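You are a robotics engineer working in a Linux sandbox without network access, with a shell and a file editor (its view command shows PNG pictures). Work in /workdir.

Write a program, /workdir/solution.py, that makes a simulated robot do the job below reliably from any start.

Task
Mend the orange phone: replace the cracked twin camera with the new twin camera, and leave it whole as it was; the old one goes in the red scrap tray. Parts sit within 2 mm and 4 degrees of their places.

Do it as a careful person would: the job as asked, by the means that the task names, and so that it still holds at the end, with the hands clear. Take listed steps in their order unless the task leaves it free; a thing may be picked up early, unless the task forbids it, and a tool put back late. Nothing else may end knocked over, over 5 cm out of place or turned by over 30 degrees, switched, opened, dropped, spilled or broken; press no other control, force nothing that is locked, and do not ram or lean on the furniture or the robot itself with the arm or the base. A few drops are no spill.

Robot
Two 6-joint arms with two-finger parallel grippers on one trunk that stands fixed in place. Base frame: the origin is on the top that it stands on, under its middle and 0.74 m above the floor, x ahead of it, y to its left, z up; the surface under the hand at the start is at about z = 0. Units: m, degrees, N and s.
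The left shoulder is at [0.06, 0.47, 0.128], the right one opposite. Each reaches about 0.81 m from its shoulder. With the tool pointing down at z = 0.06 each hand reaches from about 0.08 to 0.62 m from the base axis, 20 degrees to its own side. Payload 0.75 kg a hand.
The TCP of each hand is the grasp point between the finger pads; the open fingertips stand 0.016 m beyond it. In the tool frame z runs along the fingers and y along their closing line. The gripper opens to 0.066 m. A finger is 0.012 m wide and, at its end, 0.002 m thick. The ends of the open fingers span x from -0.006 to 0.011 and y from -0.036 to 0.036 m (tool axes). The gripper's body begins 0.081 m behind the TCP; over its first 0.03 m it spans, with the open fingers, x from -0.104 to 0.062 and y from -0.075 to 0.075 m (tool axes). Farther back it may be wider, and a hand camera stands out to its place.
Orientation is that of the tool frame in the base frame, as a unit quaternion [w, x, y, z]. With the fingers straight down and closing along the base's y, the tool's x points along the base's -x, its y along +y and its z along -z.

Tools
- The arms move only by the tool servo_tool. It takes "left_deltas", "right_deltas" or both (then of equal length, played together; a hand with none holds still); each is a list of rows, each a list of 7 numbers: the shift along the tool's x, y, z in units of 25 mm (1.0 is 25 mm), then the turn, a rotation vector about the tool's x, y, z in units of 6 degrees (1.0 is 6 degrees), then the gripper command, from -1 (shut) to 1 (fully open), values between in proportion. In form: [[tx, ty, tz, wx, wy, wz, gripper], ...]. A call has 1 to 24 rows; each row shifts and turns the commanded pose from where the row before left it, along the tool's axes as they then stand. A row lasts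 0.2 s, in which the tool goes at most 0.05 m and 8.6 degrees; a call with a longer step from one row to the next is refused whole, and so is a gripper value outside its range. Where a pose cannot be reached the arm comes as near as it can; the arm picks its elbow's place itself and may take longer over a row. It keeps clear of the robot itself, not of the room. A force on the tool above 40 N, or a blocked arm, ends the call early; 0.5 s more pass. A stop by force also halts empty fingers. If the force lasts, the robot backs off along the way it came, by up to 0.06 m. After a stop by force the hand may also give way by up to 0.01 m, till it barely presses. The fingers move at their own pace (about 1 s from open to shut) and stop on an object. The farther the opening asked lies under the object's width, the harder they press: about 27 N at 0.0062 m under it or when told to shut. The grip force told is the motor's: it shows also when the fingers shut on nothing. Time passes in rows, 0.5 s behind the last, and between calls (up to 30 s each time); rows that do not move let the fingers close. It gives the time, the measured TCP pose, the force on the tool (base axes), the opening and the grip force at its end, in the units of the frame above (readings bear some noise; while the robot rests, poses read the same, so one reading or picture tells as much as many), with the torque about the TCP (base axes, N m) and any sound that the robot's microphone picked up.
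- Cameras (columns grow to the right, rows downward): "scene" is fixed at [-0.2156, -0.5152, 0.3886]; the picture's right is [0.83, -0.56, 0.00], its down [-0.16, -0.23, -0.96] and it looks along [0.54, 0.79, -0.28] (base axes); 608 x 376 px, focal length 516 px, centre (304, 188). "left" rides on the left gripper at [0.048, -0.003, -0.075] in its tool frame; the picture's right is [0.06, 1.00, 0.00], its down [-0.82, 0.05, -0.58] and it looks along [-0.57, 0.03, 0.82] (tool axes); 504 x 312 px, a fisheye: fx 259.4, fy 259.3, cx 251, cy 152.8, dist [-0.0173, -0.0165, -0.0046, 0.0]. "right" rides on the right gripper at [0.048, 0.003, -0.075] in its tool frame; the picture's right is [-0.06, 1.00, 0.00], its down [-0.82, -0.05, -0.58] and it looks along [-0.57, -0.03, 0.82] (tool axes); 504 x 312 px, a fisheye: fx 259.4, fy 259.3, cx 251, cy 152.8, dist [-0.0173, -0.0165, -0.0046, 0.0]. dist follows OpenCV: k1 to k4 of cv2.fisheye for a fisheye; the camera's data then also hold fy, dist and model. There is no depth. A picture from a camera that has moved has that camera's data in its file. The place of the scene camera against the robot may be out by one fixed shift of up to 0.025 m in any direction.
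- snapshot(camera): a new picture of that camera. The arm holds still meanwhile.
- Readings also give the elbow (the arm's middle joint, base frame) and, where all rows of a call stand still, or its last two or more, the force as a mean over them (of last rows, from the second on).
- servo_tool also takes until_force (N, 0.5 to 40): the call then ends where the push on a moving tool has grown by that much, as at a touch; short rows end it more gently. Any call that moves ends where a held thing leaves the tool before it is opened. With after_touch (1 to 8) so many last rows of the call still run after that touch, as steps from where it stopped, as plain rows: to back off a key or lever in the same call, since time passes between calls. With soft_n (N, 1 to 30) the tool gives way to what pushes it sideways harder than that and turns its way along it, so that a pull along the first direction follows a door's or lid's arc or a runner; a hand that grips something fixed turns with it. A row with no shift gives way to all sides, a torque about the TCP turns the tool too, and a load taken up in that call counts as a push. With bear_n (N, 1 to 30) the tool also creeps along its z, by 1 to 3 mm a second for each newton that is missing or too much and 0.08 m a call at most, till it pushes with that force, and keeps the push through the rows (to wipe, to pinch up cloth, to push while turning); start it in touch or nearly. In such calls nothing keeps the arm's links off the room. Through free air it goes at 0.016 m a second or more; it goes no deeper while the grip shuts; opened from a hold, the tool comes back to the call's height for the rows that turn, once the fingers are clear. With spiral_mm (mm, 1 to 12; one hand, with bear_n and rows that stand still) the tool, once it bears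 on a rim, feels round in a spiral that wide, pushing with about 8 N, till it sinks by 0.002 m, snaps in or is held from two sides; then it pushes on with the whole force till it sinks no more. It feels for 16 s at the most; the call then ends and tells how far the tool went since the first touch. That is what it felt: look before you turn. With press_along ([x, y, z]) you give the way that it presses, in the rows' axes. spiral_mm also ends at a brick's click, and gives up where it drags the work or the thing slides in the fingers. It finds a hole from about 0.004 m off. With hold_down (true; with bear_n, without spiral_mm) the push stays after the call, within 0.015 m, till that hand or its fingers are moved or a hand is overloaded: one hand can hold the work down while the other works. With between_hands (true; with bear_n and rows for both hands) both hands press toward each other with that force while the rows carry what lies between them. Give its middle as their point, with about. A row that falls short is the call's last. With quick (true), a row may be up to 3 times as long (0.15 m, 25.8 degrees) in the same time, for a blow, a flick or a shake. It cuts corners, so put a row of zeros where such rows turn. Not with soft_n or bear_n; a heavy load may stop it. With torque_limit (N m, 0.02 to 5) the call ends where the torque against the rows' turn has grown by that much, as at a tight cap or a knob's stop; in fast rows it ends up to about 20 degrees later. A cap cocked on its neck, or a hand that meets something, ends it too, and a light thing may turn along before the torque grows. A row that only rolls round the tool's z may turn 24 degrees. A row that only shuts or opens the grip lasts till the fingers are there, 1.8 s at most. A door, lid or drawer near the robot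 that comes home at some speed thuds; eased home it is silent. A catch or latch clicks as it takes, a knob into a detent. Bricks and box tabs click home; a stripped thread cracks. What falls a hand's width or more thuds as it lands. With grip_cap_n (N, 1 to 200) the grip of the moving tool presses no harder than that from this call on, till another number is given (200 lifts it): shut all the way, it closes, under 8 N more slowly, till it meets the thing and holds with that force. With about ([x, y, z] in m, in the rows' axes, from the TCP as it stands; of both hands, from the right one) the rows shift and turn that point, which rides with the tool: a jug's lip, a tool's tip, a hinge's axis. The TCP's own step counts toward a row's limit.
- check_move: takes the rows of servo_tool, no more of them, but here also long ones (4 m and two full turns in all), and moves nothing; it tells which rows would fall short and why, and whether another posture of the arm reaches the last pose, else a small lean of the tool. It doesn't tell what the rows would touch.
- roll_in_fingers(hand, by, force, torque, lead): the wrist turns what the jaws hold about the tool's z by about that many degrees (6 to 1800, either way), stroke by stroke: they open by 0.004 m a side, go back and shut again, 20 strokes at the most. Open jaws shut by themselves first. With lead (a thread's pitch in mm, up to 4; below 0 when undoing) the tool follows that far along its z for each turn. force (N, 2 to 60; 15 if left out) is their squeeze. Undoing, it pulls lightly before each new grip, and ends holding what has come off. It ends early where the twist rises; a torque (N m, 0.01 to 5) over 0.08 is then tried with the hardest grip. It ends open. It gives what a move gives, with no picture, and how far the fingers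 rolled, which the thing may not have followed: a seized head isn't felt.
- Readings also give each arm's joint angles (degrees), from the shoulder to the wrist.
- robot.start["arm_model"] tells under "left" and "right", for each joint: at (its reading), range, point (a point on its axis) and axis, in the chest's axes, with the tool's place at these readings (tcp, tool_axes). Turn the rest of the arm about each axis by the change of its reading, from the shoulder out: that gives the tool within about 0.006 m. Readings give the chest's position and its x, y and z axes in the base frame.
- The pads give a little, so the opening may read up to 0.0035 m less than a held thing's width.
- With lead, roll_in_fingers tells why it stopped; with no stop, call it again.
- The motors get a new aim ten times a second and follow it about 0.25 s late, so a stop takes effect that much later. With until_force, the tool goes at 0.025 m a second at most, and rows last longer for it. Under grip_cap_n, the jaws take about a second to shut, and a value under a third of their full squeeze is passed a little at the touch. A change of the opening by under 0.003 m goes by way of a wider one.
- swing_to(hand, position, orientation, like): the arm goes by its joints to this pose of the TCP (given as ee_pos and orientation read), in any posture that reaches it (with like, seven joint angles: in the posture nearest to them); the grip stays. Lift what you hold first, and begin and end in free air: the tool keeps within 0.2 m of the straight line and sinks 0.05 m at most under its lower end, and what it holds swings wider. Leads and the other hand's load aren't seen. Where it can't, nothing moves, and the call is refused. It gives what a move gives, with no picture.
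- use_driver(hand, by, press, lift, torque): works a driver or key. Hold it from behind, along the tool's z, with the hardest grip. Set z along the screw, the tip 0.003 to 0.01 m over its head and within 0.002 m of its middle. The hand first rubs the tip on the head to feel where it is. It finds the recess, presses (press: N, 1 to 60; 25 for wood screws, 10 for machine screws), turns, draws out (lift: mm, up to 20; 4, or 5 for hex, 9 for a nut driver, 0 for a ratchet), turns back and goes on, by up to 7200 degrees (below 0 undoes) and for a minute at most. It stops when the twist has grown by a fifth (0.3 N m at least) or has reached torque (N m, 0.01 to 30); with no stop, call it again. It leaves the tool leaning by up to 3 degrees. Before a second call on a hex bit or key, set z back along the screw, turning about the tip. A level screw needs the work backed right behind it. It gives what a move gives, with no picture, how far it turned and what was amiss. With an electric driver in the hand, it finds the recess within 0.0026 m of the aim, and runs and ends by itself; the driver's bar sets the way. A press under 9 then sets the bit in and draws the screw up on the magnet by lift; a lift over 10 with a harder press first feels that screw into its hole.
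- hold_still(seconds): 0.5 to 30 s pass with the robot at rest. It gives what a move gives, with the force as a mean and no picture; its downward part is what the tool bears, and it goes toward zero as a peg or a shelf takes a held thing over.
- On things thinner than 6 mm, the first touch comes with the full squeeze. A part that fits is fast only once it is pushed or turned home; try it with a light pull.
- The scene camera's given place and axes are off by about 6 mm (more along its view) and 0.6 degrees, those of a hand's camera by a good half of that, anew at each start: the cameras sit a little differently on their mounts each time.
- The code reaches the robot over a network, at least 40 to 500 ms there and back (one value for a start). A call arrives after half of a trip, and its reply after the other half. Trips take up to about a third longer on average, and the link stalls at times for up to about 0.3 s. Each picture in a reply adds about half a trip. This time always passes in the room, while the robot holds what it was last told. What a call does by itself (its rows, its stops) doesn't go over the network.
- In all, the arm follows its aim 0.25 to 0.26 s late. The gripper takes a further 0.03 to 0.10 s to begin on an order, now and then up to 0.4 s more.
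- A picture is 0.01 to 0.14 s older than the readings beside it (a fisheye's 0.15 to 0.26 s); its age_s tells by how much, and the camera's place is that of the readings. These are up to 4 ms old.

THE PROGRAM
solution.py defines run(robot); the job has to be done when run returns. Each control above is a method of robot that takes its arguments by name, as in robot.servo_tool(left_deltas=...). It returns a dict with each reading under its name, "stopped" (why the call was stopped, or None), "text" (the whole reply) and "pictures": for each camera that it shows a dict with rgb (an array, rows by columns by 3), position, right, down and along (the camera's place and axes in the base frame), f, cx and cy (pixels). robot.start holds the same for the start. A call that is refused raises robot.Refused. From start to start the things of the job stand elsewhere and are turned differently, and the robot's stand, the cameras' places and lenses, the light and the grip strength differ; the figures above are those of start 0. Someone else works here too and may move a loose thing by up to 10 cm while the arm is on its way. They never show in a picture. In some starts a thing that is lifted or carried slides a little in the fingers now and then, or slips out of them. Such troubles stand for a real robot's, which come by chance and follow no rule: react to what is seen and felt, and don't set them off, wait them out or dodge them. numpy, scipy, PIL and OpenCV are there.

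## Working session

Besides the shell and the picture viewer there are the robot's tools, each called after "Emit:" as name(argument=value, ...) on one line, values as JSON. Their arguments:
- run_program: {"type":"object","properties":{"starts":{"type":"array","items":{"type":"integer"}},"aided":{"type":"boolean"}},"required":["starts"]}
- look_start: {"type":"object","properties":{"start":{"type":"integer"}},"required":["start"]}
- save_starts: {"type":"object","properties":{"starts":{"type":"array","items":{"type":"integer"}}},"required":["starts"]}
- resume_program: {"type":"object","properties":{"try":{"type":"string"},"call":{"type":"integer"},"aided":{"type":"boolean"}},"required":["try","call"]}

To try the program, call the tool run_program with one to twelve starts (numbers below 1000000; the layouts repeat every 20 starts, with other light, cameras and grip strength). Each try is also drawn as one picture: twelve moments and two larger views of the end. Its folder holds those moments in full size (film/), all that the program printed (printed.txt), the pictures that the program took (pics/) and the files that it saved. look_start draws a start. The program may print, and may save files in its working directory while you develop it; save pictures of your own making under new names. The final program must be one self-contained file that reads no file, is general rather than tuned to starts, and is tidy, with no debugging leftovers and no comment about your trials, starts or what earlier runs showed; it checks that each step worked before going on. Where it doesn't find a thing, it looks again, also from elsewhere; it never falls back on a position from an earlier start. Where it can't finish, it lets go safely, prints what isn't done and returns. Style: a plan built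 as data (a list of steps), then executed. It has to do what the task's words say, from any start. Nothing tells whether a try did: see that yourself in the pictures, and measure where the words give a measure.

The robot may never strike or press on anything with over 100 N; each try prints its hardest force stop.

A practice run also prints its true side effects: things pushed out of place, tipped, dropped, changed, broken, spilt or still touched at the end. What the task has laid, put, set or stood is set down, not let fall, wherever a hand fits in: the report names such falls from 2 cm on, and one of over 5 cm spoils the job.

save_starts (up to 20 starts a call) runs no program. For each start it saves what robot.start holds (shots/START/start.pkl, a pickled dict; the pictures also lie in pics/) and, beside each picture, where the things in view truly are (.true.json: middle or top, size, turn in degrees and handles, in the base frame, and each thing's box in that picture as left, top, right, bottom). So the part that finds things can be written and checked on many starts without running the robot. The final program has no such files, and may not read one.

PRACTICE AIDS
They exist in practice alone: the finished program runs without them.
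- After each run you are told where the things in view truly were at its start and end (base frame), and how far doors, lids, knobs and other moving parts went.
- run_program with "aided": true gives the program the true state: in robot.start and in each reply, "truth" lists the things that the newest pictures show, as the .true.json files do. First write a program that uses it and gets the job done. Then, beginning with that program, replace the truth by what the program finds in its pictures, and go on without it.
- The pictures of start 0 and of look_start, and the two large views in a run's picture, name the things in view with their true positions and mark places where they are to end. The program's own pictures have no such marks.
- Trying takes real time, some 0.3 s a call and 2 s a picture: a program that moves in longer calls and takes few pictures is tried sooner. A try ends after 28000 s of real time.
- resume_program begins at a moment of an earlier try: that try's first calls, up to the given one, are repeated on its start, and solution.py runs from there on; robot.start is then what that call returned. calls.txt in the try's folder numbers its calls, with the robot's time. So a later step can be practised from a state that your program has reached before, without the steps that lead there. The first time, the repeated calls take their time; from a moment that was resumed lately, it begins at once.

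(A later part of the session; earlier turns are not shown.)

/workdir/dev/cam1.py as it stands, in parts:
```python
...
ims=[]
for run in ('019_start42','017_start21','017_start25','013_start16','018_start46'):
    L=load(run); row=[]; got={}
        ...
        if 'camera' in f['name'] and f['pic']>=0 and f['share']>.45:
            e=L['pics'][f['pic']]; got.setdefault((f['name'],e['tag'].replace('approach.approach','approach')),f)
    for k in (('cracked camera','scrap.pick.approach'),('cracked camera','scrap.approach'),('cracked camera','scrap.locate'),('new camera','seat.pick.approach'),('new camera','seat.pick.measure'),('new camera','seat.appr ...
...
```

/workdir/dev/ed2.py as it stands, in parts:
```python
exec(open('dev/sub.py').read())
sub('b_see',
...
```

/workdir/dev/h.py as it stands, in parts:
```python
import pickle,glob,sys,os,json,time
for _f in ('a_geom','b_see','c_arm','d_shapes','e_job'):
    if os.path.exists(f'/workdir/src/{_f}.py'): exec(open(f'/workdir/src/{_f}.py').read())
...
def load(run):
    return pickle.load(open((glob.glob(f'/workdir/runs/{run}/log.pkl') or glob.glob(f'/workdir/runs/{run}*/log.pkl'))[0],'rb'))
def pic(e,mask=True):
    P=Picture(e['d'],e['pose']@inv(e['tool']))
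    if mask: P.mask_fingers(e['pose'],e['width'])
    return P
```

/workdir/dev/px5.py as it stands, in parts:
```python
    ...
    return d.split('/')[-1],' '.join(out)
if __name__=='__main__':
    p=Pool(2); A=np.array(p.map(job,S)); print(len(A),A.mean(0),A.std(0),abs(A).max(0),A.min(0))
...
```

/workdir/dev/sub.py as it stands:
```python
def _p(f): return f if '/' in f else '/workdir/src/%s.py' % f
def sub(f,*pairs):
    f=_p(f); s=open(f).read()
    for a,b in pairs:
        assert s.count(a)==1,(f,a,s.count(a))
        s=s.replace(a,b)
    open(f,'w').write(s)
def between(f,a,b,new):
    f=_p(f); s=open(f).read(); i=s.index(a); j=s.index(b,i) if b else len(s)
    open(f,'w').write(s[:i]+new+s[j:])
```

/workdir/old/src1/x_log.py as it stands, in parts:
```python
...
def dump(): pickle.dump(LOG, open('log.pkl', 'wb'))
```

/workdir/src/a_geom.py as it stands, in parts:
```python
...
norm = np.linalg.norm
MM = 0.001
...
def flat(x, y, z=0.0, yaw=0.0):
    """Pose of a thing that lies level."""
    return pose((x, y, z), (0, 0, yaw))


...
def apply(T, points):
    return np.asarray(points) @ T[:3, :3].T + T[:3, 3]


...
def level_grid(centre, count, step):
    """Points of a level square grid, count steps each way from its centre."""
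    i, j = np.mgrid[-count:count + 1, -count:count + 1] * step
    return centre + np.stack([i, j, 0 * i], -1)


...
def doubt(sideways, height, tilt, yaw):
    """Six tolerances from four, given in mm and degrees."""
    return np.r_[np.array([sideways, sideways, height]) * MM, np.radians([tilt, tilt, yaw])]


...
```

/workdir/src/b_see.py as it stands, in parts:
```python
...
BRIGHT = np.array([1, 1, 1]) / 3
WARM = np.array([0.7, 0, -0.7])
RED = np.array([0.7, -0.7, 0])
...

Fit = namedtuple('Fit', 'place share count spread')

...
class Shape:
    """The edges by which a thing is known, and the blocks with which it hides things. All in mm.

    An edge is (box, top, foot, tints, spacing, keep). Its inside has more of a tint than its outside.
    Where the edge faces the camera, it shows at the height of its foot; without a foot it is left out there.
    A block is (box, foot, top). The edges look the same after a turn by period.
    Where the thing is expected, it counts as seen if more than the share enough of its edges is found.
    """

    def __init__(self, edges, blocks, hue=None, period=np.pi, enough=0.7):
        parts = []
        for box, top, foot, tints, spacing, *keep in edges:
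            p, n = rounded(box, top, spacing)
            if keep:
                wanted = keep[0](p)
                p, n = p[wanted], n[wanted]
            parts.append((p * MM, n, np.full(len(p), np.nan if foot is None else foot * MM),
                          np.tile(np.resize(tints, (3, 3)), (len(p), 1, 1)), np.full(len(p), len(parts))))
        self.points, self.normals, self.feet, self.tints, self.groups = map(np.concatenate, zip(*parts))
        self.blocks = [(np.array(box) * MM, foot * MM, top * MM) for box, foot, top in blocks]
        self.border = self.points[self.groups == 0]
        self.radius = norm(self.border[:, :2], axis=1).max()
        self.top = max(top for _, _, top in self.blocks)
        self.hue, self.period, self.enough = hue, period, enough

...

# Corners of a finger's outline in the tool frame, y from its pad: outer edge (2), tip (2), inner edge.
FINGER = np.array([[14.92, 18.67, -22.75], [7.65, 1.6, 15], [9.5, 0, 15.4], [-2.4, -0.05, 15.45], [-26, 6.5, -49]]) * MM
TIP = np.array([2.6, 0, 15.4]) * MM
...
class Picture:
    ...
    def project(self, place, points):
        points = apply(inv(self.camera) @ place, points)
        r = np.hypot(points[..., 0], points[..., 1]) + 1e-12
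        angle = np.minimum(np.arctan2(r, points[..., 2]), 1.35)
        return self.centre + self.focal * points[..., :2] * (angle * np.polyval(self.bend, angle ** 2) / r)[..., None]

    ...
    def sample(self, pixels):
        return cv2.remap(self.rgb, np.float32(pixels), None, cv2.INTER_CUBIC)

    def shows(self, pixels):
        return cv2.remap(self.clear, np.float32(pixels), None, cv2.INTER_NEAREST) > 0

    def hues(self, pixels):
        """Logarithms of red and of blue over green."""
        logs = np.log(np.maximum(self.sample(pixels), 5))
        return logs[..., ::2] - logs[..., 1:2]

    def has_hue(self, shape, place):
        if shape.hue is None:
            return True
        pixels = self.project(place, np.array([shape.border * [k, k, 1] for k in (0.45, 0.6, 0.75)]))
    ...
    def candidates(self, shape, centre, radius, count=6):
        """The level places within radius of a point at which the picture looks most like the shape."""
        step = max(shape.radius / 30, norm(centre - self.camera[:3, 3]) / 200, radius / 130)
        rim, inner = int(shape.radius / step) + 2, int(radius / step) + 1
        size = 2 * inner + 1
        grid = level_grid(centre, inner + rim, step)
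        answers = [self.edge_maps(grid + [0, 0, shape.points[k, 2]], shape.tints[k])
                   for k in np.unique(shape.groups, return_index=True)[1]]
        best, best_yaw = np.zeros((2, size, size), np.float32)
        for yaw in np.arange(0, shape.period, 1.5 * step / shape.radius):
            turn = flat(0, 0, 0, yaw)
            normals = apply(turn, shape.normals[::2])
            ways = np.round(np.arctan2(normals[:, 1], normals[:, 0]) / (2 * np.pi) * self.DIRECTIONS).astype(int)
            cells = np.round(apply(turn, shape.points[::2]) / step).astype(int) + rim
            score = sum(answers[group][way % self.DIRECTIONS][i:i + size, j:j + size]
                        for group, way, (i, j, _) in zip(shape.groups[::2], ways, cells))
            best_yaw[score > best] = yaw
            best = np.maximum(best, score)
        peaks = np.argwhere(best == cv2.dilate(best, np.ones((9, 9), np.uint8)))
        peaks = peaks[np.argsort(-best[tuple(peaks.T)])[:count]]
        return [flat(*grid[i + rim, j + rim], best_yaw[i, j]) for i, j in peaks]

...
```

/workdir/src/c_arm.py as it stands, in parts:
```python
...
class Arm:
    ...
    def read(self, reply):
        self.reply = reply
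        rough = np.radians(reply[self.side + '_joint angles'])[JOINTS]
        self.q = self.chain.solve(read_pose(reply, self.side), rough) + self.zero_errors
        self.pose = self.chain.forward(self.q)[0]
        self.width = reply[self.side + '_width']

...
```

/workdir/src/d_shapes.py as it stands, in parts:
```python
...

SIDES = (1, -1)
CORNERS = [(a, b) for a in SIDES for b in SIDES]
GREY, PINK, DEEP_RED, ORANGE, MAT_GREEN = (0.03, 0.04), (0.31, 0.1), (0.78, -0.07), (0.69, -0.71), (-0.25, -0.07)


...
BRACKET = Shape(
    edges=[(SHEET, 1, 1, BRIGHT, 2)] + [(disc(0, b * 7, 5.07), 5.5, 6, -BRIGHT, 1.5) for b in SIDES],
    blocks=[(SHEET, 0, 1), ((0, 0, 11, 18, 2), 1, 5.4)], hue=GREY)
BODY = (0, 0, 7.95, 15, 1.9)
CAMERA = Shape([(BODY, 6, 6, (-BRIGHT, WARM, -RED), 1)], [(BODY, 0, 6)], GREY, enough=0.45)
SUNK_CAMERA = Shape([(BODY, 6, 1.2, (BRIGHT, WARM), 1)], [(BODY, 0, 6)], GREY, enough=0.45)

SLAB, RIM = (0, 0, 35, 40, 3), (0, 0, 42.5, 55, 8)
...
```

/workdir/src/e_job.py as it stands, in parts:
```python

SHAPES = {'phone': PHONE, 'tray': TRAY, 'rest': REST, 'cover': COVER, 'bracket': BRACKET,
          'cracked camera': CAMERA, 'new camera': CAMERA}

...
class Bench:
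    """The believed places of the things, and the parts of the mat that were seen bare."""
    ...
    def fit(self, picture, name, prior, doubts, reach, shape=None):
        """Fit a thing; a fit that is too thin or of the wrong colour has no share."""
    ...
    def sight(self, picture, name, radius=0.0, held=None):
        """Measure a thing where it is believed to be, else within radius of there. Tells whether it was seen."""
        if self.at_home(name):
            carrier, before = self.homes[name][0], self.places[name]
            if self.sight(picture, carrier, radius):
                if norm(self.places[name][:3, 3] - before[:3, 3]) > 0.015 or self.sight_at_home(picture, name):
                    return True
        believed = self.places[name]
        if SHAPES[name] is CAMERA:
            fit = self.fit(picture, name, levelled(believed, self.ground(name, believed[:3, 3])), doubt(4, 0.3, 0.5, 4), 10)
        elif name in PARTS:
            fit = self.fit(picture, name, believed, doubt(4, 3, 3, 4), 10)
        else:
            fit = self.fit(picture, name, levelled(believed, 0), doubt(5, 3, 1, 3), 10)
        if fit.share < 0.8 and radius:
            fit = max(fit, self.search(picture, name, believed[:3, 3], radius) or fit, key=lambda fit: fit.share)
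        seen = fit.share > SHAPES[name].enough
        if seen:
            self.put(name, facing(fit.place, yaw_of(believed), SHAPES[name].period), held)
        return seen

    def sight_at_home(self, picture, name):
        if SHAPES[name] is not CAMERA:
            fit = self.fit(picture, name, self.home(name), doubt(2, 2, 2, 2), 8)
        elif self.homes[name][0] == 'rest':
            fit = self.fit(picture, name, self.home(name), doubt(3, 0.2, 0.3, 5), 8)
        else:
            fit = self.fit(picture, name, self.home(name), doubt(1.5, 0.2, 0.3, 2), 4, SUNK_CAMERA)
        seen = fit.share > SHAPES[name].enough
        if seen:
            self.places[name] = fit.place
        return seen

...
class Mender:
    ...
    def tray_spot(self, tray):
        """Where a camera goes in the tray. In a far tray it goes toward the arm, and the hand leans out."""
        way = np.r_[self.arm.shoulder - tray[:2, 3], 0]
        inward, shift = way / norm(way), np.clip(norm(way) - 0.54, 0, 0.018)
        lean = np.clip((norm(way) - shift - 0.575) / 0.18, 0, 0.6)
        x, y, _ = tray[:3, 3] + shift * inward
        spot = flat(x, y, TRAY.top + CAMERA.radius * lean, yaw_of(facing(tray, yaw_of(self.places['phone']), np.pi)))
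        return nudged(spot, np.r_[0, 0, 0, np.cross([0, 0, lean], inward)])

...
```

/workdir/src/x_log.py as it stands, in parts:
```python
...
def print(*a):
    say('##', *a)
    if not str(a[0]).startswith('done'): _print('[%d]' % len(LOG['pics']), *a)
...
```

View /workdir/dev/a.png

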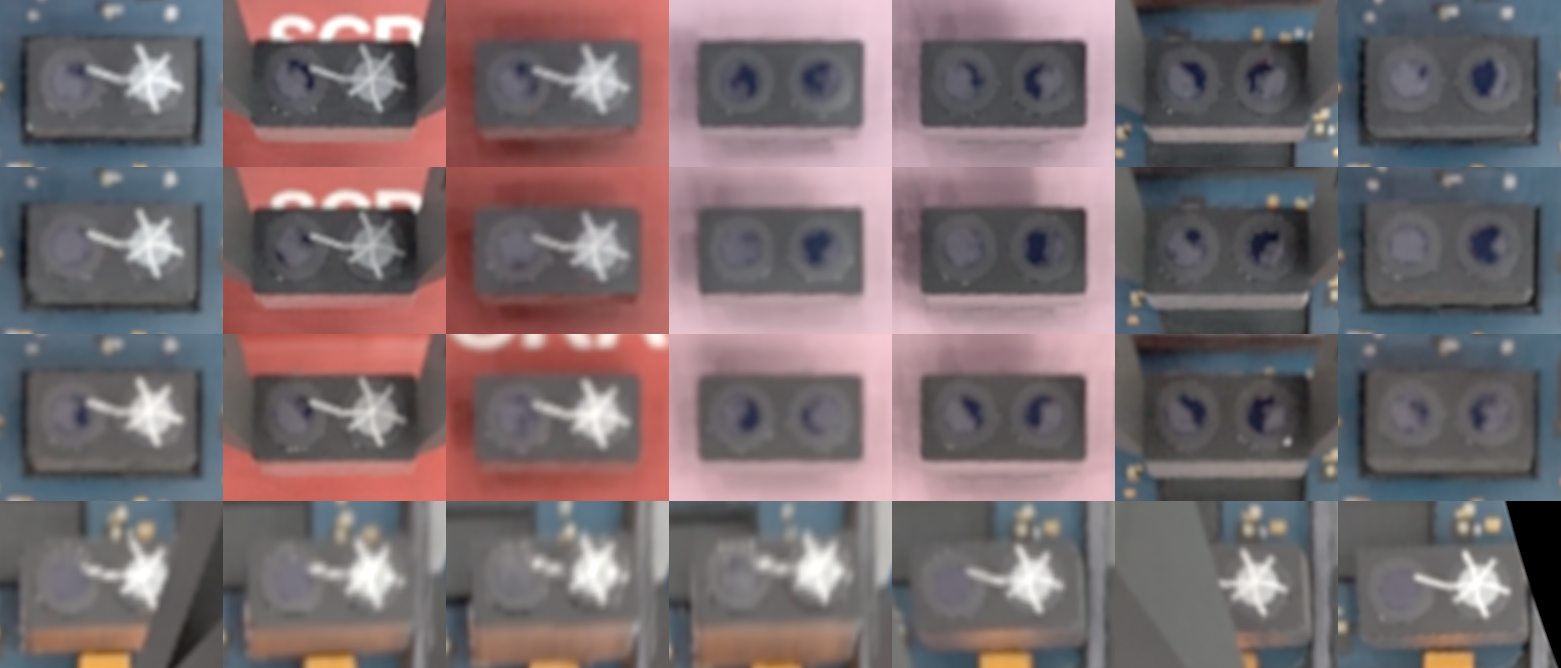

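```bash
cd /workdir/dev; cat > cam2.py <<'E'
from h import *
C=[]
for d in sorted(glob.glob('/workdir/runs/01[36789]_start*')):
    L=pickle.load(open(d+'/log.pkl','rb')); last={}
    for f in L['fits']:
        if 'camera' in f['name'] and f['pic']>=0 and f['share']>.45 and not (d.endswith('019_start42') and f['pic']>27): last[f['pic'],f['name']]=f
    for (i,n),f in last.items():
        e=L['pics'][i]; C.append(dict(run=d.split('/')[-1],i=i,name=n,place=f['place'],places=f['places'],e={k:e[k] for k in('d','pose','tool','width','held','tag')}))
pickle.dump(C,open('/tmp/cam.pkl','wb')); print(len(C))
g=level_grid(np.array([0,0,.006]),14,.001).reshape(-1,3); g=g[(abs(g[:,0])<.0065)&(abs(g[:,1])<.0135)]
r=np.hypot(g[:,0],abs(g[:,1])-.007)
acc={}
for c in C:
    P=pic(c['e']); px=P.project(c['place'],g)[None]; v=np.log(np.maximum(P.sample(px)[0],5)); seen=P.shows(px)[0]
    F=np.c_[v.mean(1),v[:,0]-v[:,1],v[:,2]-v[:,1]]
    body=np.median(F[(r>.0052)&seen],0); spread=np.median(abs(F[(r>.0052)&seen]-body),0)
    ls=[F[(r<.003)&(g[:,1]*s>0)].mean(0)-body for s in (1,-1)]
    acc.setdefault((c['name'],c['e']['tag'].replace('approach.approach','approach')),[]).append(np.r_[np.exp(body[0]),body[1:],spread[0],ls[0],ls[1]])
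np.set_printoptions(precision=2,suppress=True,linewidth=220)
for k,v in acc.items():
    v=np.array(v); print(k,len(v)); print('  min',v.min(0)); print('  max',v.max(0))
E
python3 cam2.py
```

```text
343
('cracked camera', 'scrap.pick.approach') 22
  min [38.75 -0.03 -0.03  0.08 -0.07 -0.    0.09  1.23 -0.07 -0.05]
  max [50.31  0.13  0.11  0.13  0.38  0.04  0.23  1.45 -0.02 -0.02]
('cracked camera', 'scrap.pick.measure') 47
  min [31.1  -0.04 -0.04  0.07 -0.07 -0.05  0.08  1.21 -0.08 -0.05]
  max [42.33  0.15  0.12  0.11  0.55  0.04  0.3   1.53 -0.02 -0.  ]
('cracked camera', 'scrap.pick') 21
  min [27.65 -0.04 -0.04  0.1  -0.34 -0.07  0.09  1.09 -0.07 -0.05]
  max [36.13  0.16  0.13  0.15  0.46  0.04  0.44  1.45 -0.01 -0.  ]
('cracked camera', 'scrap.approach') 21
  min [29.79 -0.03 -0.03  0.09 -0.36 -0.05  0.09  1.05 -0.07 -0.05]
  max [40.03  0.16  0.13  0.13  0.44  0.03  0.43  1.35 -0.01 -0.01]
('cracked camera', 'scrap.measure') 8
  min [43.21 -0.    0.01  0.07 -0.15 -0.01  0.12  1.24 -0.08 -0.05]
  max [55.7   0.16  0.12  0.12  0.21  0.01  0.29  1.43 -0.04 -0.03]
('new camera', 'seat.pick.approach') 23
  min [37.83 -0.03 -0.02  0.04 -0.47 -0.06  0.12 -0.87 -0.14  0.17]
  max [59.5   0.13  0.12  0.13  0.14  0.05  0.39  0.08  0.01  0.56]
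('new camera', 'seat.pick.measure') 47
  min [28.59 -0.04 -0.02  0.05 -0.31 -0.05  0.06 -1.23 -0.15  0.16]
  max [41.72  0.16  0.13  0.19  0.53  0.04  0.36  0.21  0.03  0.75]
('new camera', 'seat.pick') 22
  min [24.7  -0.04 -0.02  0.07 -0.65 -0.1   0.04 -1.33 -0.09  0.13]
  max [36.42  0.16  0.14  0.15  0.53  0.04  0.53  0.23  0.03  0.67]
('new camera', 'seat.approach') 22
  min [26.16 -0.04 -0.03  0.07 -0.63 -0.09  0.1  -1.02 -0.17  0.11]
  max [35.65  0.15  0.13  0.14  0.51  0.03  0.53  0.43  0.04  0.72]
('new camera', 'seat.line_up.measure') 59
  min [26.56 -0.05 -0.04  0.06 -0.65 -0.1   0.08 -1.07 -0.17  0.11]
  max [36.37  0.15  0.13  0.13  0.51  0.04  0.54  0.43  0.06  0.77]
('new camera', 'seat.press_home.measure') 17
  min [29.7  -0.03 -0.04  0.07 -0.68 -0.05  0.11 -0.99 -0.19  0.15]
  max [36.28  0.15  0.12  0.13  0.45  0.03  0.58  0.44  0.03  0.72]
('new camera', 'seat.measure') 21
  min [34.53 -0.03 -0.03  0.05 -0.22 -0.03  0.08 -0.74 -0.19  0.16]
  max [45.74  0.14  0.12  0.09  0.51  0.03  0.33  0.28  0.01  0.62]
('cracked camera', 'scrap.locate') 13
  min [40.1   0.02 -0.02  0.08 -0.01 -0.01  0.09  1.24 -0.07 -0.04]
  max [49.51  0.11  0.11  0.13  0.27  0.01  0.17  1.36 -0.04 -0.02]
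```

```bash
cd /workdir/dev; cat > cam3.py <<'E'
from h import *
C=pickle.load(open('/tmp/cam.pkl','rb'))
body=np.array([(a*x,b*y,6) for a,b in CORNERS for x,y in ((5.5,0.8),(6,4),(6.2,8),(5.5,11.5),(3,13))])*MM
lens=[np.array([(x,b*7+y,6) for x in (-2,0,2) for y in (-2,0,2)])*MM for b in SIDES]
acc={}
rng=np.random.default_rng(0)
for c in C:
    P=pic(c['e'])
    for jit in (0,1):
        pl=c['place']@flat(*(rng.normal(size=2)*.0006*jit),0,rng.normal()*.04*jit)
        def T(p):
            px=P.project(pl,p)[None]; v=np.log(np.maximum(P.sample(px)[0],5)); s=P.shows(px)[0]
            return np.c_[v.mean(1),v[:,0]-v[:,1],v[:,2]-v[:,1]][s]
        b=T(body); m=b.mean(0); ls=[T(l).mean(0)-m for l in lens]
        vi=[l[1:].sum() for l in ls]; li=[l[0] for l in ls]
        acc.setdefault((c['name'],jit,bool(c['e']['held'])),[]).append(np.r_[len(b),np.exp(m[0]),norm(m[1:]-(.05,.05)),b.std(0),min(vi),max(vi),sum(vi),min(li),max(li),abs(li[0]-li[1])])
print('            n  bright  hue   sd sdr sdb  vmin vmax vsum  lmin lmax ldiff')
for k,v in sorted(acc.items()):
    v=np.array(v); print(k,len(v)); print('  min',v.min(0)); print('  max',v.max(0))
E
python3 cam3.py
```

```text
            n  bright  hue   sd sdr sdb  vmin vmax vsum  lmin lmax ldiff
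('cracked camera', 0, False) 90
  min [20.   31.54  0.01  0.07  0.01  0.01 -0.13  0.07 -0.02 -0.1   1.17  0.76]
  max [20.   55.56  0.12  0.17  0.04  0.03 -0.04  0.25  0.17  0.52  1.5   1.48]
('cracked camera', 0, True) 42
  min [17.   24.23  0.02  0.18  0.02  0.01 -0.1   0.1   0.02 -0.22  1.13  0.67]
  max [19.   37.17  0.13  0.37  0.07  0.07 -0.03  0.37  0.29  0.55  1.53  1.68]
('cracked camera', 1, False) 90
  min [20.   32.22  0.    0.07  0.01  0.01 -0.18 -0.02 -0.21 -0.15  0.55  0.6 ]
  max [20.   55.73  0.17  0.33  0.18  0.05 -0.02  0.27  0.18  0.53  1.56  1.5 ]
('cracked camera', 1, True) 42
  min [17.   24.68  0.02  0.18  0.02  0.01 -0.16 -0.01 -0.16 -0.29  0.78  0.59]
  max [20.   41.68  0.15  0.43  0.19  0.06 -0.04  0.41  0.3   0.58  1.48  1.76]
('new camera', 0, False) 91
  min [20.   27.26  0.02  0.06  0.01  0.01  0.08  0.2   0.35 -1.09 -0.3   0.01]
  max [20.   58.24  0.1   0.24  0.03  0.03  0.32  0.54  0.68  0.05  0.49  1.48]
('new camera', 0, True) 120
  min [18.   23.    0.01  0.15  0.02  0.01  0.06  0.2   0.32 -1.12 -0.06  0.  ]
  max [20.   33.66  0.13  0.45  0.07  0.05  0.32  0.57  0.77  0.22  0.59  1.45]
('new camera', 1, False) 91
  min [20.   26.29  0.03  0.05  0.01  0.01  0.04  0.16  0.21 -0.98 -0.32  0.02]
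  max [20.   58.54  0.12  0.25  0.07  0.04  0.28  0.51  0.67  0.13  0.48  1.38]
('new camera', 1, True) 120
  min [17.   21.45  0.02  0.14  0.02  0.01  0.03  0.17  0.22 -0.92 -0.05  0.01]
  max [19.   36.82  0.12  0.46  0.11  0.06  0.31  0.6   0.81  0.23  0.67  1.21]
```

```bash
cd /workdir; python3 - <<'E'
exec(open('dev/sub.py').read())
sub('b_see',
("""    Where the thing is expected, it counts as seen if more than the share enough of its edges is found.
    \"\"\"

    def __init__(self, edges, blocks, hue=None, period=np.pi, enough=0.7):""",
"""    Where the thing is expected, it counts as seen if more than the share enough of its edges is found,
    and if it has its hue or its face.
    \"\"\"

    def __init__(self, edges, blocks, hue=None, face=None, period=np.pi, enough=0.7):"""),
("self.hue, self.period, self.enough = hue, period, enough","self.hue, self.face, self.period, self.enough = hue, face, period, enough"),
("""# Corners of a finger's outline""",'''class Face:
    """The top of a twin camera: plain dark grey, with two violet lenses. A cracked lens shows white."""

    BODY = [(a * x, b * y, 6) for a, b in CORNERS for x, y in ((5.5, 1), (6, 4), (6, 8), (5.5, 11.5), (3, 13))]
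    LENSES = [[(x, b * 7 + y, 6) for x in (-2, 0, 2) for y in (-2, 0, 2)] for b in SIDES]
    PATCHES = [np.array(patch) * MM for patch in [BODY] + LENSES]

    def __init__(self, cracked):
        self.cracked = cracked

    def matches(self, body, *lenses):
        """Each argument holds the tones at the points of a patch, point by point along its first axis."""
        tone, spread = body.mean(0), body.std(0)
        plain = ((np.abs(tone[..., 0] - 3.65) < 0.65) & (norm(tone[..., 1:] - 0.05, axis=-1) < 0.19)
                 & (spread < [0.33, 0.1, 0.08]).all(-1))
        contrasts = np.array([lens.mean(0) - tone for lens in lenses])
        light, violet = contrasts[..., 0], contrasts[..., 1:].sum(-1)
        if self.cracked:
            return plain & (light.max(0) > 0.85) & (np.ptp(light, axis=0) > 0.5) & (violet.max(0) > 0)
        return plain & (light.max(0) < 0.8) & (violet.min(0) > 0.02) & (violet.sum(0) > 0.2)


# Corners of a finger's outline'''),
('''    def hues(self, pixels):
        """Logarithms of red and of blue over green."""
        logs = np.log(np.maximum(self.sample(pixels), 5))
        return logs[..., ::2] - logs[..., 1:2]

    def has_hue(self, shape, place):
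        if shape.hue is None:
''','''    def tones(self, pixels):
        """Logarithms of the brightness, and of red and of blue over green."""
        return np.log(np.maximum(self.sample(pixels), 5)) @ np.float32([BRIGHT, [1, -1, 0], [0, -1, 1]]).T

    def hues(self, pixels):
        return self.tones(pixels)[..., 1:]

    def has_face(self, shape, place):
        if shape.face is None:
            return True
        patches = [self.project(place, patch[None]) for patch in Face.PATCHES]
        tones = [self.tones(pixels)[self.shows(pixels)] for pixels in patches]
        return min(map(len, tones)) > 5 and shape.face.matches(*tones)

    def has_hue(self, shape, place):
        if shape.hue is None:
'''),
("""        best, best_yaw = np.zeros((2, size, size), np.float32)
""","""        tones = self.tones(self.project(np.eye(4), grid + [0, 0, shape.top]))
        best, best_yaw = np.zeros((2, size, size), np.float32)
"""),
("""            best_yaw[score > best] = yaw
""","""            if shape.face:
                patches = [np.round(apply(turn, patch) / step).astype(int) + rim for patch in Face.PATCHES]
                score *= shape.face.matches(*(np.array([tones[i:i + size, j:j + size] for i, j, _ in cells]) for cells in patches))
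            best_yaw[score > best] = yaw
"""),
("peaks = np.argwhere(best == cv2.dilate(best, np.ones((9, 9), np.uint8)))","peaks = np.argwhere((best > 0) & (best == cv2.dilate(best, np.ones((9, 9), np.uint8))))"),
("Fit = namedtuple(","SIDES = (1, -1)\nCORNERS = [(a, b) for a in SIDES for b in SIDES]\n\nFit = namedtuple("),
)
sub('d_shapes',("SIDES = (1, -1)\nCORNERS = [(a, b) for a in SIDES for b in SIDES]\n",""),
("""CAMERA = Shape([(BODY, 6, 6, (-BRIGHT, WARM, -RED), 1)], [(BODY, 0, 6)], GREY, enough=0.45)
SUNK_CAMERA = Shape([(BODY, 6, 1.2, (BRIGHT, WARM), 1)], [(BODY, 0, 6)], GREY, enough=0.45)
""","""CAMERAS = {name: Shape([(BODY, 6, 6, (-BRIGHT, WARM, -RED), 1)], [(BODY, 0, 6)], GREY, Face(cracked), enough=0.45)
           for name, cracked in (('cracked camera', True), ('new camera', False))}
SUNK_CAMERA = Shape([(BODY, 6, 1.2, (BRIGHT, WARM), 1)], [(BODY, 0, 6)], GREY, enough=0.45)
"""))
s=open('src/e_job.py').read()
s=s.replace("'bracket': BRACKET,\n          'cracked camera': CAMERA, 'new camera': CAMERA}","'bracket': BRACKET, **CAMERAS}")
s=s.replace('SHAPES[name] is not CAMERA','name not in CAMERAS').replace('SHAPES[name] is CAMERA','name in CAMERAS').replace('CAMERA.radius * lean','SUNK_CAMERA.radius * lean')
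open('src/e_job.py','w').write(s)
E
grep -n "CAMERA\b" src/e_job.py
cd dev; cat > cam4.py <<'E'
from h import *
from multiprocessing import Pool
C=pickle.load(open('/tmp/cam.pkl','rb'))
def job(a):
    run,i=a; L=load(run); e=L['pics'][i]; P=pic(e); out=[]; t=time.time()
    tr={}
    for p in L['pics'][:i+1]: tr.update({t['name']:np.array(t.get('centre',t.get('top'))) for t in p['truth']})
    for n in CAMERAS:
        for z in (0.002,0.012,0.021):
            for pl in P.candidates(CAMERAS[n],np.r_[apply(e['pose'],TIP)[:2],z],0.13):
                f=Bench().fit(P,n,pl,doubt(3,3,3,5),6)
                out.append('%s %s %.2f %d %s'%(n[:3],np.round(f.place[:3,3]*1000),f.share,P.has_face(CAMERAS[n],f.place),'OK' if norm(tr[n.replace(' c',' twin c')][:2]-f.place[:2,3])<.018 else 'FALSE'))
    return '%s:%d %.1fs '%(run,i,time.time()-t)+' | '.join(out)
if __name__=='__main__':
    bad=[(c['run'],c['i'],c['e']['tag']) for c in C if not c['e']['held'] and not pic(c['e']).has_face(CAMERAS[c['name']],c['place'])]
    print('rejected',bad)
    for r in Pool(2).map(job,[('019_start42',i) for i in (17,19,24,28,29,30,32,40,41,42,43,44)]): print(r)
E
OMP_NUM_THREADS=1 timeout 570 python3 cam4.py
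```

```text
120:            fit = self.fit(picture, name, self.home(name), doubt(1.5, 0.2, 0.3, 2), 4, SUNK_CAMERA)
415:        spot = flat(x, y, TRAY.top + SUNK_CAMERA.radius * lean, yaw_of(facing(tray, yaw_of(self.places['phone']), np.pi)))
rejected []
019_start42:17 3.9s new [236.  86.   2.] 0.00 0 FALSE | new [237.  86.   2.] 0.00 0 FALSE | new [238.  85.   2.] 0.00 0 FALSE | new [239.  85.   2.] 0.00 0 FALSE | new [240.  85.   2.] 0.00 0 FALSE | new [241.  85.   2.] 0.00 0 FALSE | new [239.  85.  12.] 0.00 0 FALSE | new [246.  83.  12.] 0.00 0 FALSE | new [246.  84.  12.] 0.00 0 FALSE | new [247.  82.  12.] 0.00 0 FALSE | new [247.  83.  12.] 0.00 0 FALSE | new [248.  82.  12.] 0.00 0 FALSE | new [231.  86.  21.] 0.00 0 FALSE | new [232.  86.  21.] 0.00 0 FALSE | new [233.  86.  21.] 0.00 0 FALSE | new [234.  86.  21.] 0.00 0 FALSE | new [235.  85.  21.] 0.00 0 FALSE | new [236.  85.  21.] 0.00 0 FALSE
019_start42:19 4.4s cra [414. 101.   2.] 0.49 1 OK | cra [407. 102.  12.] 0.47 1 OK | cra [424. 207.  12.] 0.00 0 FALSE | cra [390. 103.  28.] 0.67 0 OK | new [379. 234.   2.] 0.00 0 OK | new [459. 187.   2.] 0.00 0 FALSE | new [427. 216.   2.] 0.00 0 FALSE | new [425. 214.   2.] 0.00 0 FALSE | new [427. 217.   2.] 0.00 0 FALSE | new [427. 218.   2.] 0.00 0 FALSE | new [377. 234.  12.] 0.00 0 OK | new [375. 224.  13.] 0.00 0 OK | new [448. 179.  12.] 0.00 0 FALSE | new [478. 196.  12.] 0.00 0 FALSE | new [454.  42.  12.] 0.00 0 FALSE | new [418. 208.  12.] 0.00 0 FALSE | new [371. 216.  22.] 0.00 0 OK | new [465. 189.  21.] 0.00 0 FALSE | new [445.  45.  21.] 0.00 0 FALSE | new [409. 198.  21.] 0.00 0 FALSE | new [410. 200.  21.] 0.00 0 FALSE | new [411. 201.  21.] 0.00 0 FALSE
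019_start42:24 4.4s cra [408. 101.   2.] 0.49 1 OK | cra [404. 102.  12.] 0.49 1 OK | cra [397. 103.  28.] 0.66 1 OK | cra [400.  91.  21.] 0.35 0 OK | new [386.  64.   4.] 0.41 0 FALSE | new [417. 167.   2.] 0.00 0 FALSE | new [430. 183.   2.] 0.00 0 FALSE | new [433. 195.   2.] 0.00 0 FALSE | new [435. 201.   2.] 0.00 0 FALSE | new [436. 205.   2.] 0.00 0 FALSE | new [414. 161.  12.] 0.00 0 FALSE | new [438. 225.  12.] 0.00 0 FALSE | new [438. 224.  12.] 0.00 0 FALSE | new [436. 218.  12.] 0.00 0 FALSE | new [488. 221.  12.] 0.00 0 FALSE | new [440. 231.  12.] 0.00 0 FALSE | new [411. 155.  21.] 0.00 0 FALSE | new [432. 212.  21.] 0.00 0 FALSE | new [431. 209.  21.] 0.00 0 FALSE | new [430. 205.  21.] 0.00 0 FALSE | new [432. 213.  21.] 0.00 0 FALSE | new [434. 220.  21.] 0.00 0 FALSE
019_start42:28 4.4s new [389.   3.   2.] 0.00 0 FALSE | new [393.   9.   1.] 0.00 0 FALSE | new [393. -10.   2.] 0.00 0 FALSE | new [401. -33.   2.] 0.00 0 FALSE | new [412. -68.   2.] 0.00 0 FALSE | new [413. -71.   2.] 0.00 0 FALSE | new [384.   4.  12.] 0.00 0 FALSE | new [392.  10.  12.] 0.00 0 FALSE | new [396. -29.  12.] 0.00 0 FALSE | new [470. 119.  12.] 0.00 0 FALSE | new [388.  -5.  12.] 0.00 0 FALSE | new [390. -11.  12.] 0.00 0 FALSE | new [425.  83.  19.] 0.56 0 FALSE | new [385.  71.  22.] 0.00 0 FALSE | new [381.   6.  21.] 0.00 0 FALSE | new [385.  12.  21.] 0.00 0 FALSE | new [388. -14.  21.] 0.00 0 FALSE | new [400. 168.  21.] 0.00 0 FALSE
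019_start42:29 4.4s cra [397.  85.   5.] 0.00 0 OK | cra [392.  86.  12.] 0.34 0 OK | cra [386.  86.  21.] 0.54 1 OK | cra [436.  17.  21.] 0.00 0 FALSE | new [426. 217.   2.] 0.00 0 FALSE | new [427. 219.   2.] 0.00 0 FALSE | new [428. 220.   2.] 0.00 0 FALSE | new [429. 221.   2.] 0.00 0 FALSE | new [429. 222.   2.] 0.00 0 FALSE | new [437. 232.   2.] 0.00 0 FALSE | new [418. 211.  12.] 0.00 0 FALSE | new [419. 212.  12.] 0.00 0 FALSE | new [420. 213.  12.] 0.00 0 FALSE | new [420. 214.  12.] 0.00 0 FALSE | new [426. 222.  12.] 0.00 0 FALSE | new [427. 223.  12.] 0.00 0 FALSE | new [410. 204.  21.] 0.00 0 FALSE | new [417. 214.  21.] 0.00 0 FALSE | new [418. 215.  21.] 0.00 0 FALSE | new [419. 216.  21.] 0.00 0 FALSE | new [423. 197.  21.] 0.00 0 FALSE | new [424. 198.  21.] 0.00 0 FALSE
019_start42:30 4.5s cra [402.  79.   3.] 0.51 1 FALSE | cra [403.  73.   0.] 0.32 0 FALSE | cra [385. 196.   2.] 0.00 0 FALSE | cra [386. 196.   2.] 0.00 0 FALSE | cra [387. 197.   2.] 0.00 0 FALSE | cra [387. 198.   2.] 0.00 0 FALSE | cra [394.  82.  13.] 0.60 1 OK | cra [392.  71.  12.] 0.00 0 OK | cra [378. 190.  12.] 0.00 0 FALSE | cra [379. 190.  12.] 0.00 0 FALSE | cra [380. 191.  12.] 0.00 0 FALSE | cra [380. 192.  12.] 0.00 0 FALSE | cra [387.  84.  21.] 0.58 1 OK | cra [383.  72.  21.] 0.00 0 OK | cra [371. 183.  21.] 0.00 0 FALSE | cra [372. 184.  21.] 0.00 0 FALSE | cra [373. 186.  21.] 0.00 0 FALSE | cra [374. 186.  21.] 0.00 0 FALSE | new [383. 190.   2.] 0.00 0 FALSE | new [386. 194.   2.] 0.00 0 FALSE | new [386. 195.   2.] 0.00 0 FALSE | new [386. 196.   2.] 0.00 0 FALSE | new [387. 195.   2.] 0.00 0 FALSE | new [387. 194.   2.] 0.00 0 FALSE | new [447.  36.  12.] 0.00 0 FALSE | new [375. 183.  12.] 0.00 0 FALSE | new [378. 187.  12.] 0.00 0 FALSE | new [376. 184.  12.]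 0.00 0 FALSE | new [379. 188.  12.] 0.00 0 FALSE | new [379. 187.  12.] 0.00 0 FALSE | new [443.  38.  21.] 0.00 0 FALSE | new [369. 178.  21.] 0.00 0 FALSE | new [372. 182.  21.] 0.00 0 FALSE | new [372. 181.  21.] 0.00 0 FALSE | new [373. 181.  21.] 0.00 0 FALSE | new [373. 182.  21.] 0.00 0 FALSE
019_start42:32 4.5s cra [408.  79.   4.] 0.58 0 FALSE | cra [408.  66.   2.] 0.43 1 FALSE | cra [380. 188.   2.] 0.00 0 FALSE | cra [381. 189.   2.] 0.00 0 FALSE | cra [382. 191.   2.] 0.00 0 FALSE | cra [383. 191.   2.] 0.00 0 FALSE | cra [397.  79.  14.] 0.61 0 OK | cra [398.  67.  11.] 0.48 0 FALSE | cra [370. 180.  12.] 0.00 0 FALSE | cra [371. 181.  12.] 0.00 0 FALSE | cra [374. 184.  12.] 0.00 0 FALSE | cra [375. 185.  12.] 0.00 0 FALSE | cra [387.  84.  21.] 0.68 1 OK | cra [388.  68.  21.] 0.55 0 OK | cra [382.  69.  20.] 0.00 0 OK | cra [363. 174.  21.] 0.00 0 FALSE | cra [365. 177.  21.] 0.00 0 FALSE | cra [364. 175.  21.] 0.00 0 FALSE | new [358.  63.   2.] 0.00 0 FALSE | new [442. 184.   2.] 0.00 0 FALSE | new [358. 153.   2.] 0.00 0 FALSE | new [374. 180.   2.] 0.00 0 FALSE | new [375. 181.   2.] 0.00 0 FALSE | new [376. 180.   2.] 0.00 0 FALSE | new [436. 131.  12.] 0.57 0 FALSE | new [350.  66.  12.] 0.00 0 FALSE | new [350. 148.  12.] 0.00 0 FALSE | new [438. 182.  12.] 0.00 0 FALSE | new [367. 173.  12.] 0.00 0 FALSE | new [367. 174.  12.] 0.00 0 FALSE | new [344.  68.  21.] 0.00 0 FALSE | new [345. 145.  21.] 0.00 0 FALSE | new [426. 176.  21.] 0.00 0 FALSE | new [440.  39.  21.] 0.00 0 FALSE | new [360. 168.  21.] 0.00 0 FALSE | new [360. 169.  21.] 0.00 0 FALSE
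019_start42:40 4.5s cra [404.  79.   4.] 0.58 1 FALSE | cra [404.  69.   1.] 0.40 1 FALSE | cra [395.  82.  13.] 0.58 1 OK | cra [395.  69.  13.] 0.46 0 OK | cra [387.  84.  22.] 0.61 1 OK | cra [382.  75.  21.] 0.36 0 OK | cra [387.  67.  23.] 0.53 0 OK | cra [415.   9.  21.] 0.00 0 FALSE | new [446.  76.   2.] 0.61 0 FALSE | new [434. 181.   2.] 0.00 0 FALSE | new [395. 193.   2.] 0.00 0 FALSE | new [395. 194.   2.] 0.00 0 FALSE | new [398. 206.   2.] 0.00 0 FALSE | new [398. 207.   2.] 0.00 0 FALSE | new [434.  79.  12.] 0.62 0 FALSE | new [431. 179.  13.] 0.00 0 FALSE | new [389. 198.  12.] 0.00 0 FALSE | new [389. 199.  12.] 0.00 0 FALSE | new [390. 200.  12.] 0.00 0 FALSE | new [391. 198.  12.] 0.00 0 FALSE | new [422.  81.  21.] 0.66 0 FALSE | new [419. 174.  21.] 0.00 0 FALSE | new [426. 177.  21.] 0.00 0 FALSE | new [443.  37.  21.] 0.00 0 FALSE | new [380. 191.  21.] 0.00 0 FALSE | new [381. 191.  21.] 0.00 0 FALSE
019_start42:41 4.6s cra [396.  78.   3.] 0.44 0 OK | cra [396.  87.   1.] 0.47 0 OK | cra [180. 176.   2.] 0.00 0 FALSE | cra [180. 177.   2.] 0.00 0 FALSE | cra [187. 176.   2.] 0.00 0 FALSE | cra [188. 175.   2.] 0.00 0 FALSE | cra [392.  77.  11.] 0.40 1 OK | cra [391.  85.  12.] 0.47 0 OK | cra [187. 169.  12.] 0.00 0 FALSE | cra [185. 171.  12.] 0.00 0 FALSE | cra [195. 167.  12.] 0.00 0 FALSE | cra [195. 168.  12.] 0.00 0 FALSE | cra [385.  83.  23.] 0.56 1 OK | cra [386.  75.  24.] 0.49 0 OK | cra [381.  76.  21.] 0.35 0 OK | cra [193. 162.  21.] 0.00 0 FALSE | cra [202. 160.  21.] 0.00 0 FALSE | cra [203. 159.  21.] 0.00 0 FALSE | new [232. 173.   2.] 0.00 0 FALSE | new [241. 153.   2.] 0.00 0 FALSE | new [185. 170.   2.] 0.00 0 FALSE | new [181. 173.   2.] 0.00 0 FALSE | new [236. 165.   2.] 0.00 0 FALSE | new [432. 197.   2.] 0.00 0 FALSE |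 new [244. 148.  12.] 0.00 0 FALSE | new [237. 164.  12.] 0.00 0 FALSE | new [191. 163.  12.] 0.00 0 FALSE | new [426. 187.  12.] 0.00 0 FALSE | new [427. 187.  12.] 0.00 0 FALSE | new [431. 188.  12.] 0.00 0 FALSE | new [247. 143.  21.] 0.00 0 FALSE | new [242. 156.  21.] 0.00 0 FALSE | new [201. 153.  21.] 0.00 0 FALSE | new [417. 209.  21.] 0.00 0 FALSE | new [425. 179.  21.] 0.00 0 FALSE | new [426. 179.  21.] 0.00 0 FALSE
019_start42:42 4.8s cra [363.  80.   1.] 0.81 0 FALSE | cra [394.  76.   3.] 0.00 0 OK | cra [399.  88.   2.] 0.00 0 FALSE | cra [394.  90.   1.] 0.66 0 OK | cra [361.  87.   2.] 0.00 0 FALSE | cra [216. 142.   2.] 0.00 0 FALSE | cra [390.  76.  13.] 0.00 1 OK | cra [394.  86.  11.] 0.00 0 OK | cra [389.  87.  12.] 0.63 0 OK | cra [362.  78.  13.] 0.00 0 FALSE | cra [358.  85.  12.] 0.00 0 FALSE | cra [365.  73.  12.] 0.00 0 FALSE | cra [385.  74.  21.] 0.00 0 OK | cra [381.  76.  20.] 0.65 0 OK | cra [385.  85.  20.] 0.80 0 OK | cra [360.  76.  20.] 0.86 0 FALSE | cra [355.  83.  21.] 0.00 0 FALSE | cra [230. 129.  21.] 0.00 0 FALSE | new [199. 180.   2.] 0.00 0 FALSE | new [200. 152.   2.] 0.00 0 FALSE | new [200. 179.   2.] 0.00 0 FALSE | new [201. 151.   2.] 0.00 0 FALSE | new [201. 178.   2.] 0.00 0 FALSE | new [202. 177.   2.] 0.00 0 FALSE | new [374.  79.  11.] 0.00 0 FALSE | new [253. 162.  12.] 0.00 0 FALSE | new [195. 148.  12.] 0.00 0 FALSE | new [196. 148.  12.] 0.00 0 FALSE | new [201. 147.  12.] 0.00 0 FALSE | new [209. 143.  12.] 0.00 0 FALSE | new [370.  77.  20.] 0.00 0 FALSE | new [258. 154.  21.] 0.00 0 FALSE | new [195. 142.  21.] 0.00 0 FALSE | new [201. 141.  21.] 0.00 0 FALSE | new [206. 140.  21.] 0.00 0 FALSE | new [209. 139.  21.] 0.00 0 FALSE
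019_start42:43 4.6s cra [391.  87.   2.] 0.38 1 OK | cra [194. 116.   2.] 0.00 0 FALSE | cra [195. 116.   2.] 0.00 0 FALSE | cra [195. 115.   2.] 0.00 0 FALSE | cra [197. 114.   2.] 0.00 0 FALSE | cra [197. 115.   2.] 0.00 0 FALSE | cra [387.  87.  16.] 0.46 1 OK | cra [394.  83.  11.] 0.00 0 OK | cra [205. 111.  12.] 0.00 0 FALSE | cra [203. 112.  12.] 0.00 0 FALSE | cra [205. 116.  12.] 0.00 0 FALSE | cra [206. 111.  12.] 0.00 0 FALSE | cra [385.  86.  21.] 0.53 1 OK | cra [361. 113.  21.] 0.00 0 FALSE | cra [212. 109.  21.] 0.00 0 FALSE | cra [213. 108.  21.] 0.00 0 FALSE | cra [214. 108.  21.] 0.00 0 FALSE | cra [214. 109.  21.] 0.00 0 FALSE | new [236. 128.   2.] 0.00 0 FALSE | new [197. 164.   2.] 0.00 0 FALSE | new [204. 157.   2.] 0.00 0 FALSE | new [209. 153.   2.] 0.00 0 FALSE | new [211. 151.   2.] 0.00 0 FALSE | new [212. 150.   2.] 0.00 0 FALSE | new [199. 163.  12.] 0.00 0 FALSE | new [242. 124.  12.] 0.00 0 FALSE | new [205. 158.  12.] 0.00 0 FALSE | new [221. 144.  12.] 0.00 0 FALSE | new [223. 142.  12.] 0.00 0 FALSE | new [214. 150.  12.] 0.00 0 FALSE | new [211. 154.  21.] 0.00 0 FALSE | new [248. 120.  21.] 0.00 0 FALSE | new [234. 133.  21.] 0.00 0 FALSE
019_start42:44 4.7s cra [394.  91.   2.] 0.52 0 OK | cra [393.  79.   7.] 0.45 1 OK | cra [172. 113.   2.] 0.00 0 FALSE | cra [389.  88.  12.] 0.50 1 OK | cra [390.  77.  12.] 0.45 1 OK | cra [177. 110.  12.] 0.00 0 FALSE | cra [178. 109.  12.] 0.00 0 FALSE | cra [181. 108.  12.] 0.00 0 FALSE | cra [179. 109.  12.] 0.00 0 FALSE | cra [383.  85.  25.] 0.64 1 OK | cra [385.  75.  22.] 0.42 0 OK | cra [185. 105.  21.] 0.00 0 FALSE | cra [186. 105.  21.] 0.00 0 FALSE | cra [190. 103.  21.] 0.00 0 FALSE | cra [191. 108.  21.] 0.00 0 FALSE | new [195. 141.   2.] 0.00 0 FALSE | new [206. 129.   2.] 0.00 0 FALSE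 | new [171. 165.   2.] 0.00 0 FALSE | new [172. 107.   2.] 0.00 0 FALSE | new [172. 164.   2.] 0.00 0 FALSE | new [173. 162.   2.] 0.00 0 FALSE | new [201. 136.  12.] 0.00 0 FALSE | new [175. 162.  12.] 0.00 0 FALSE | new [210. 126.  12.] 0.00 0 FALSE | new [172. 105.  12.] 0.00 0 FALSE | new [186. 151.  12.] 0.00 0 FALSE | new [187. 150.  12.] 0.00 0 FALSE | new [209. 129.  21.] 0.00 0 FALSE | new [188. 150.  21.] 0.00 0 FALSE | new [193. 144.  21.] 0.00 0 FALSE | new [172. 103.  21.] 0.00 0 FALSE | new [176. 102.  21.] 0.00 0 FALSE | new [175. 102.  21.] 0.00 0 FALSE
```

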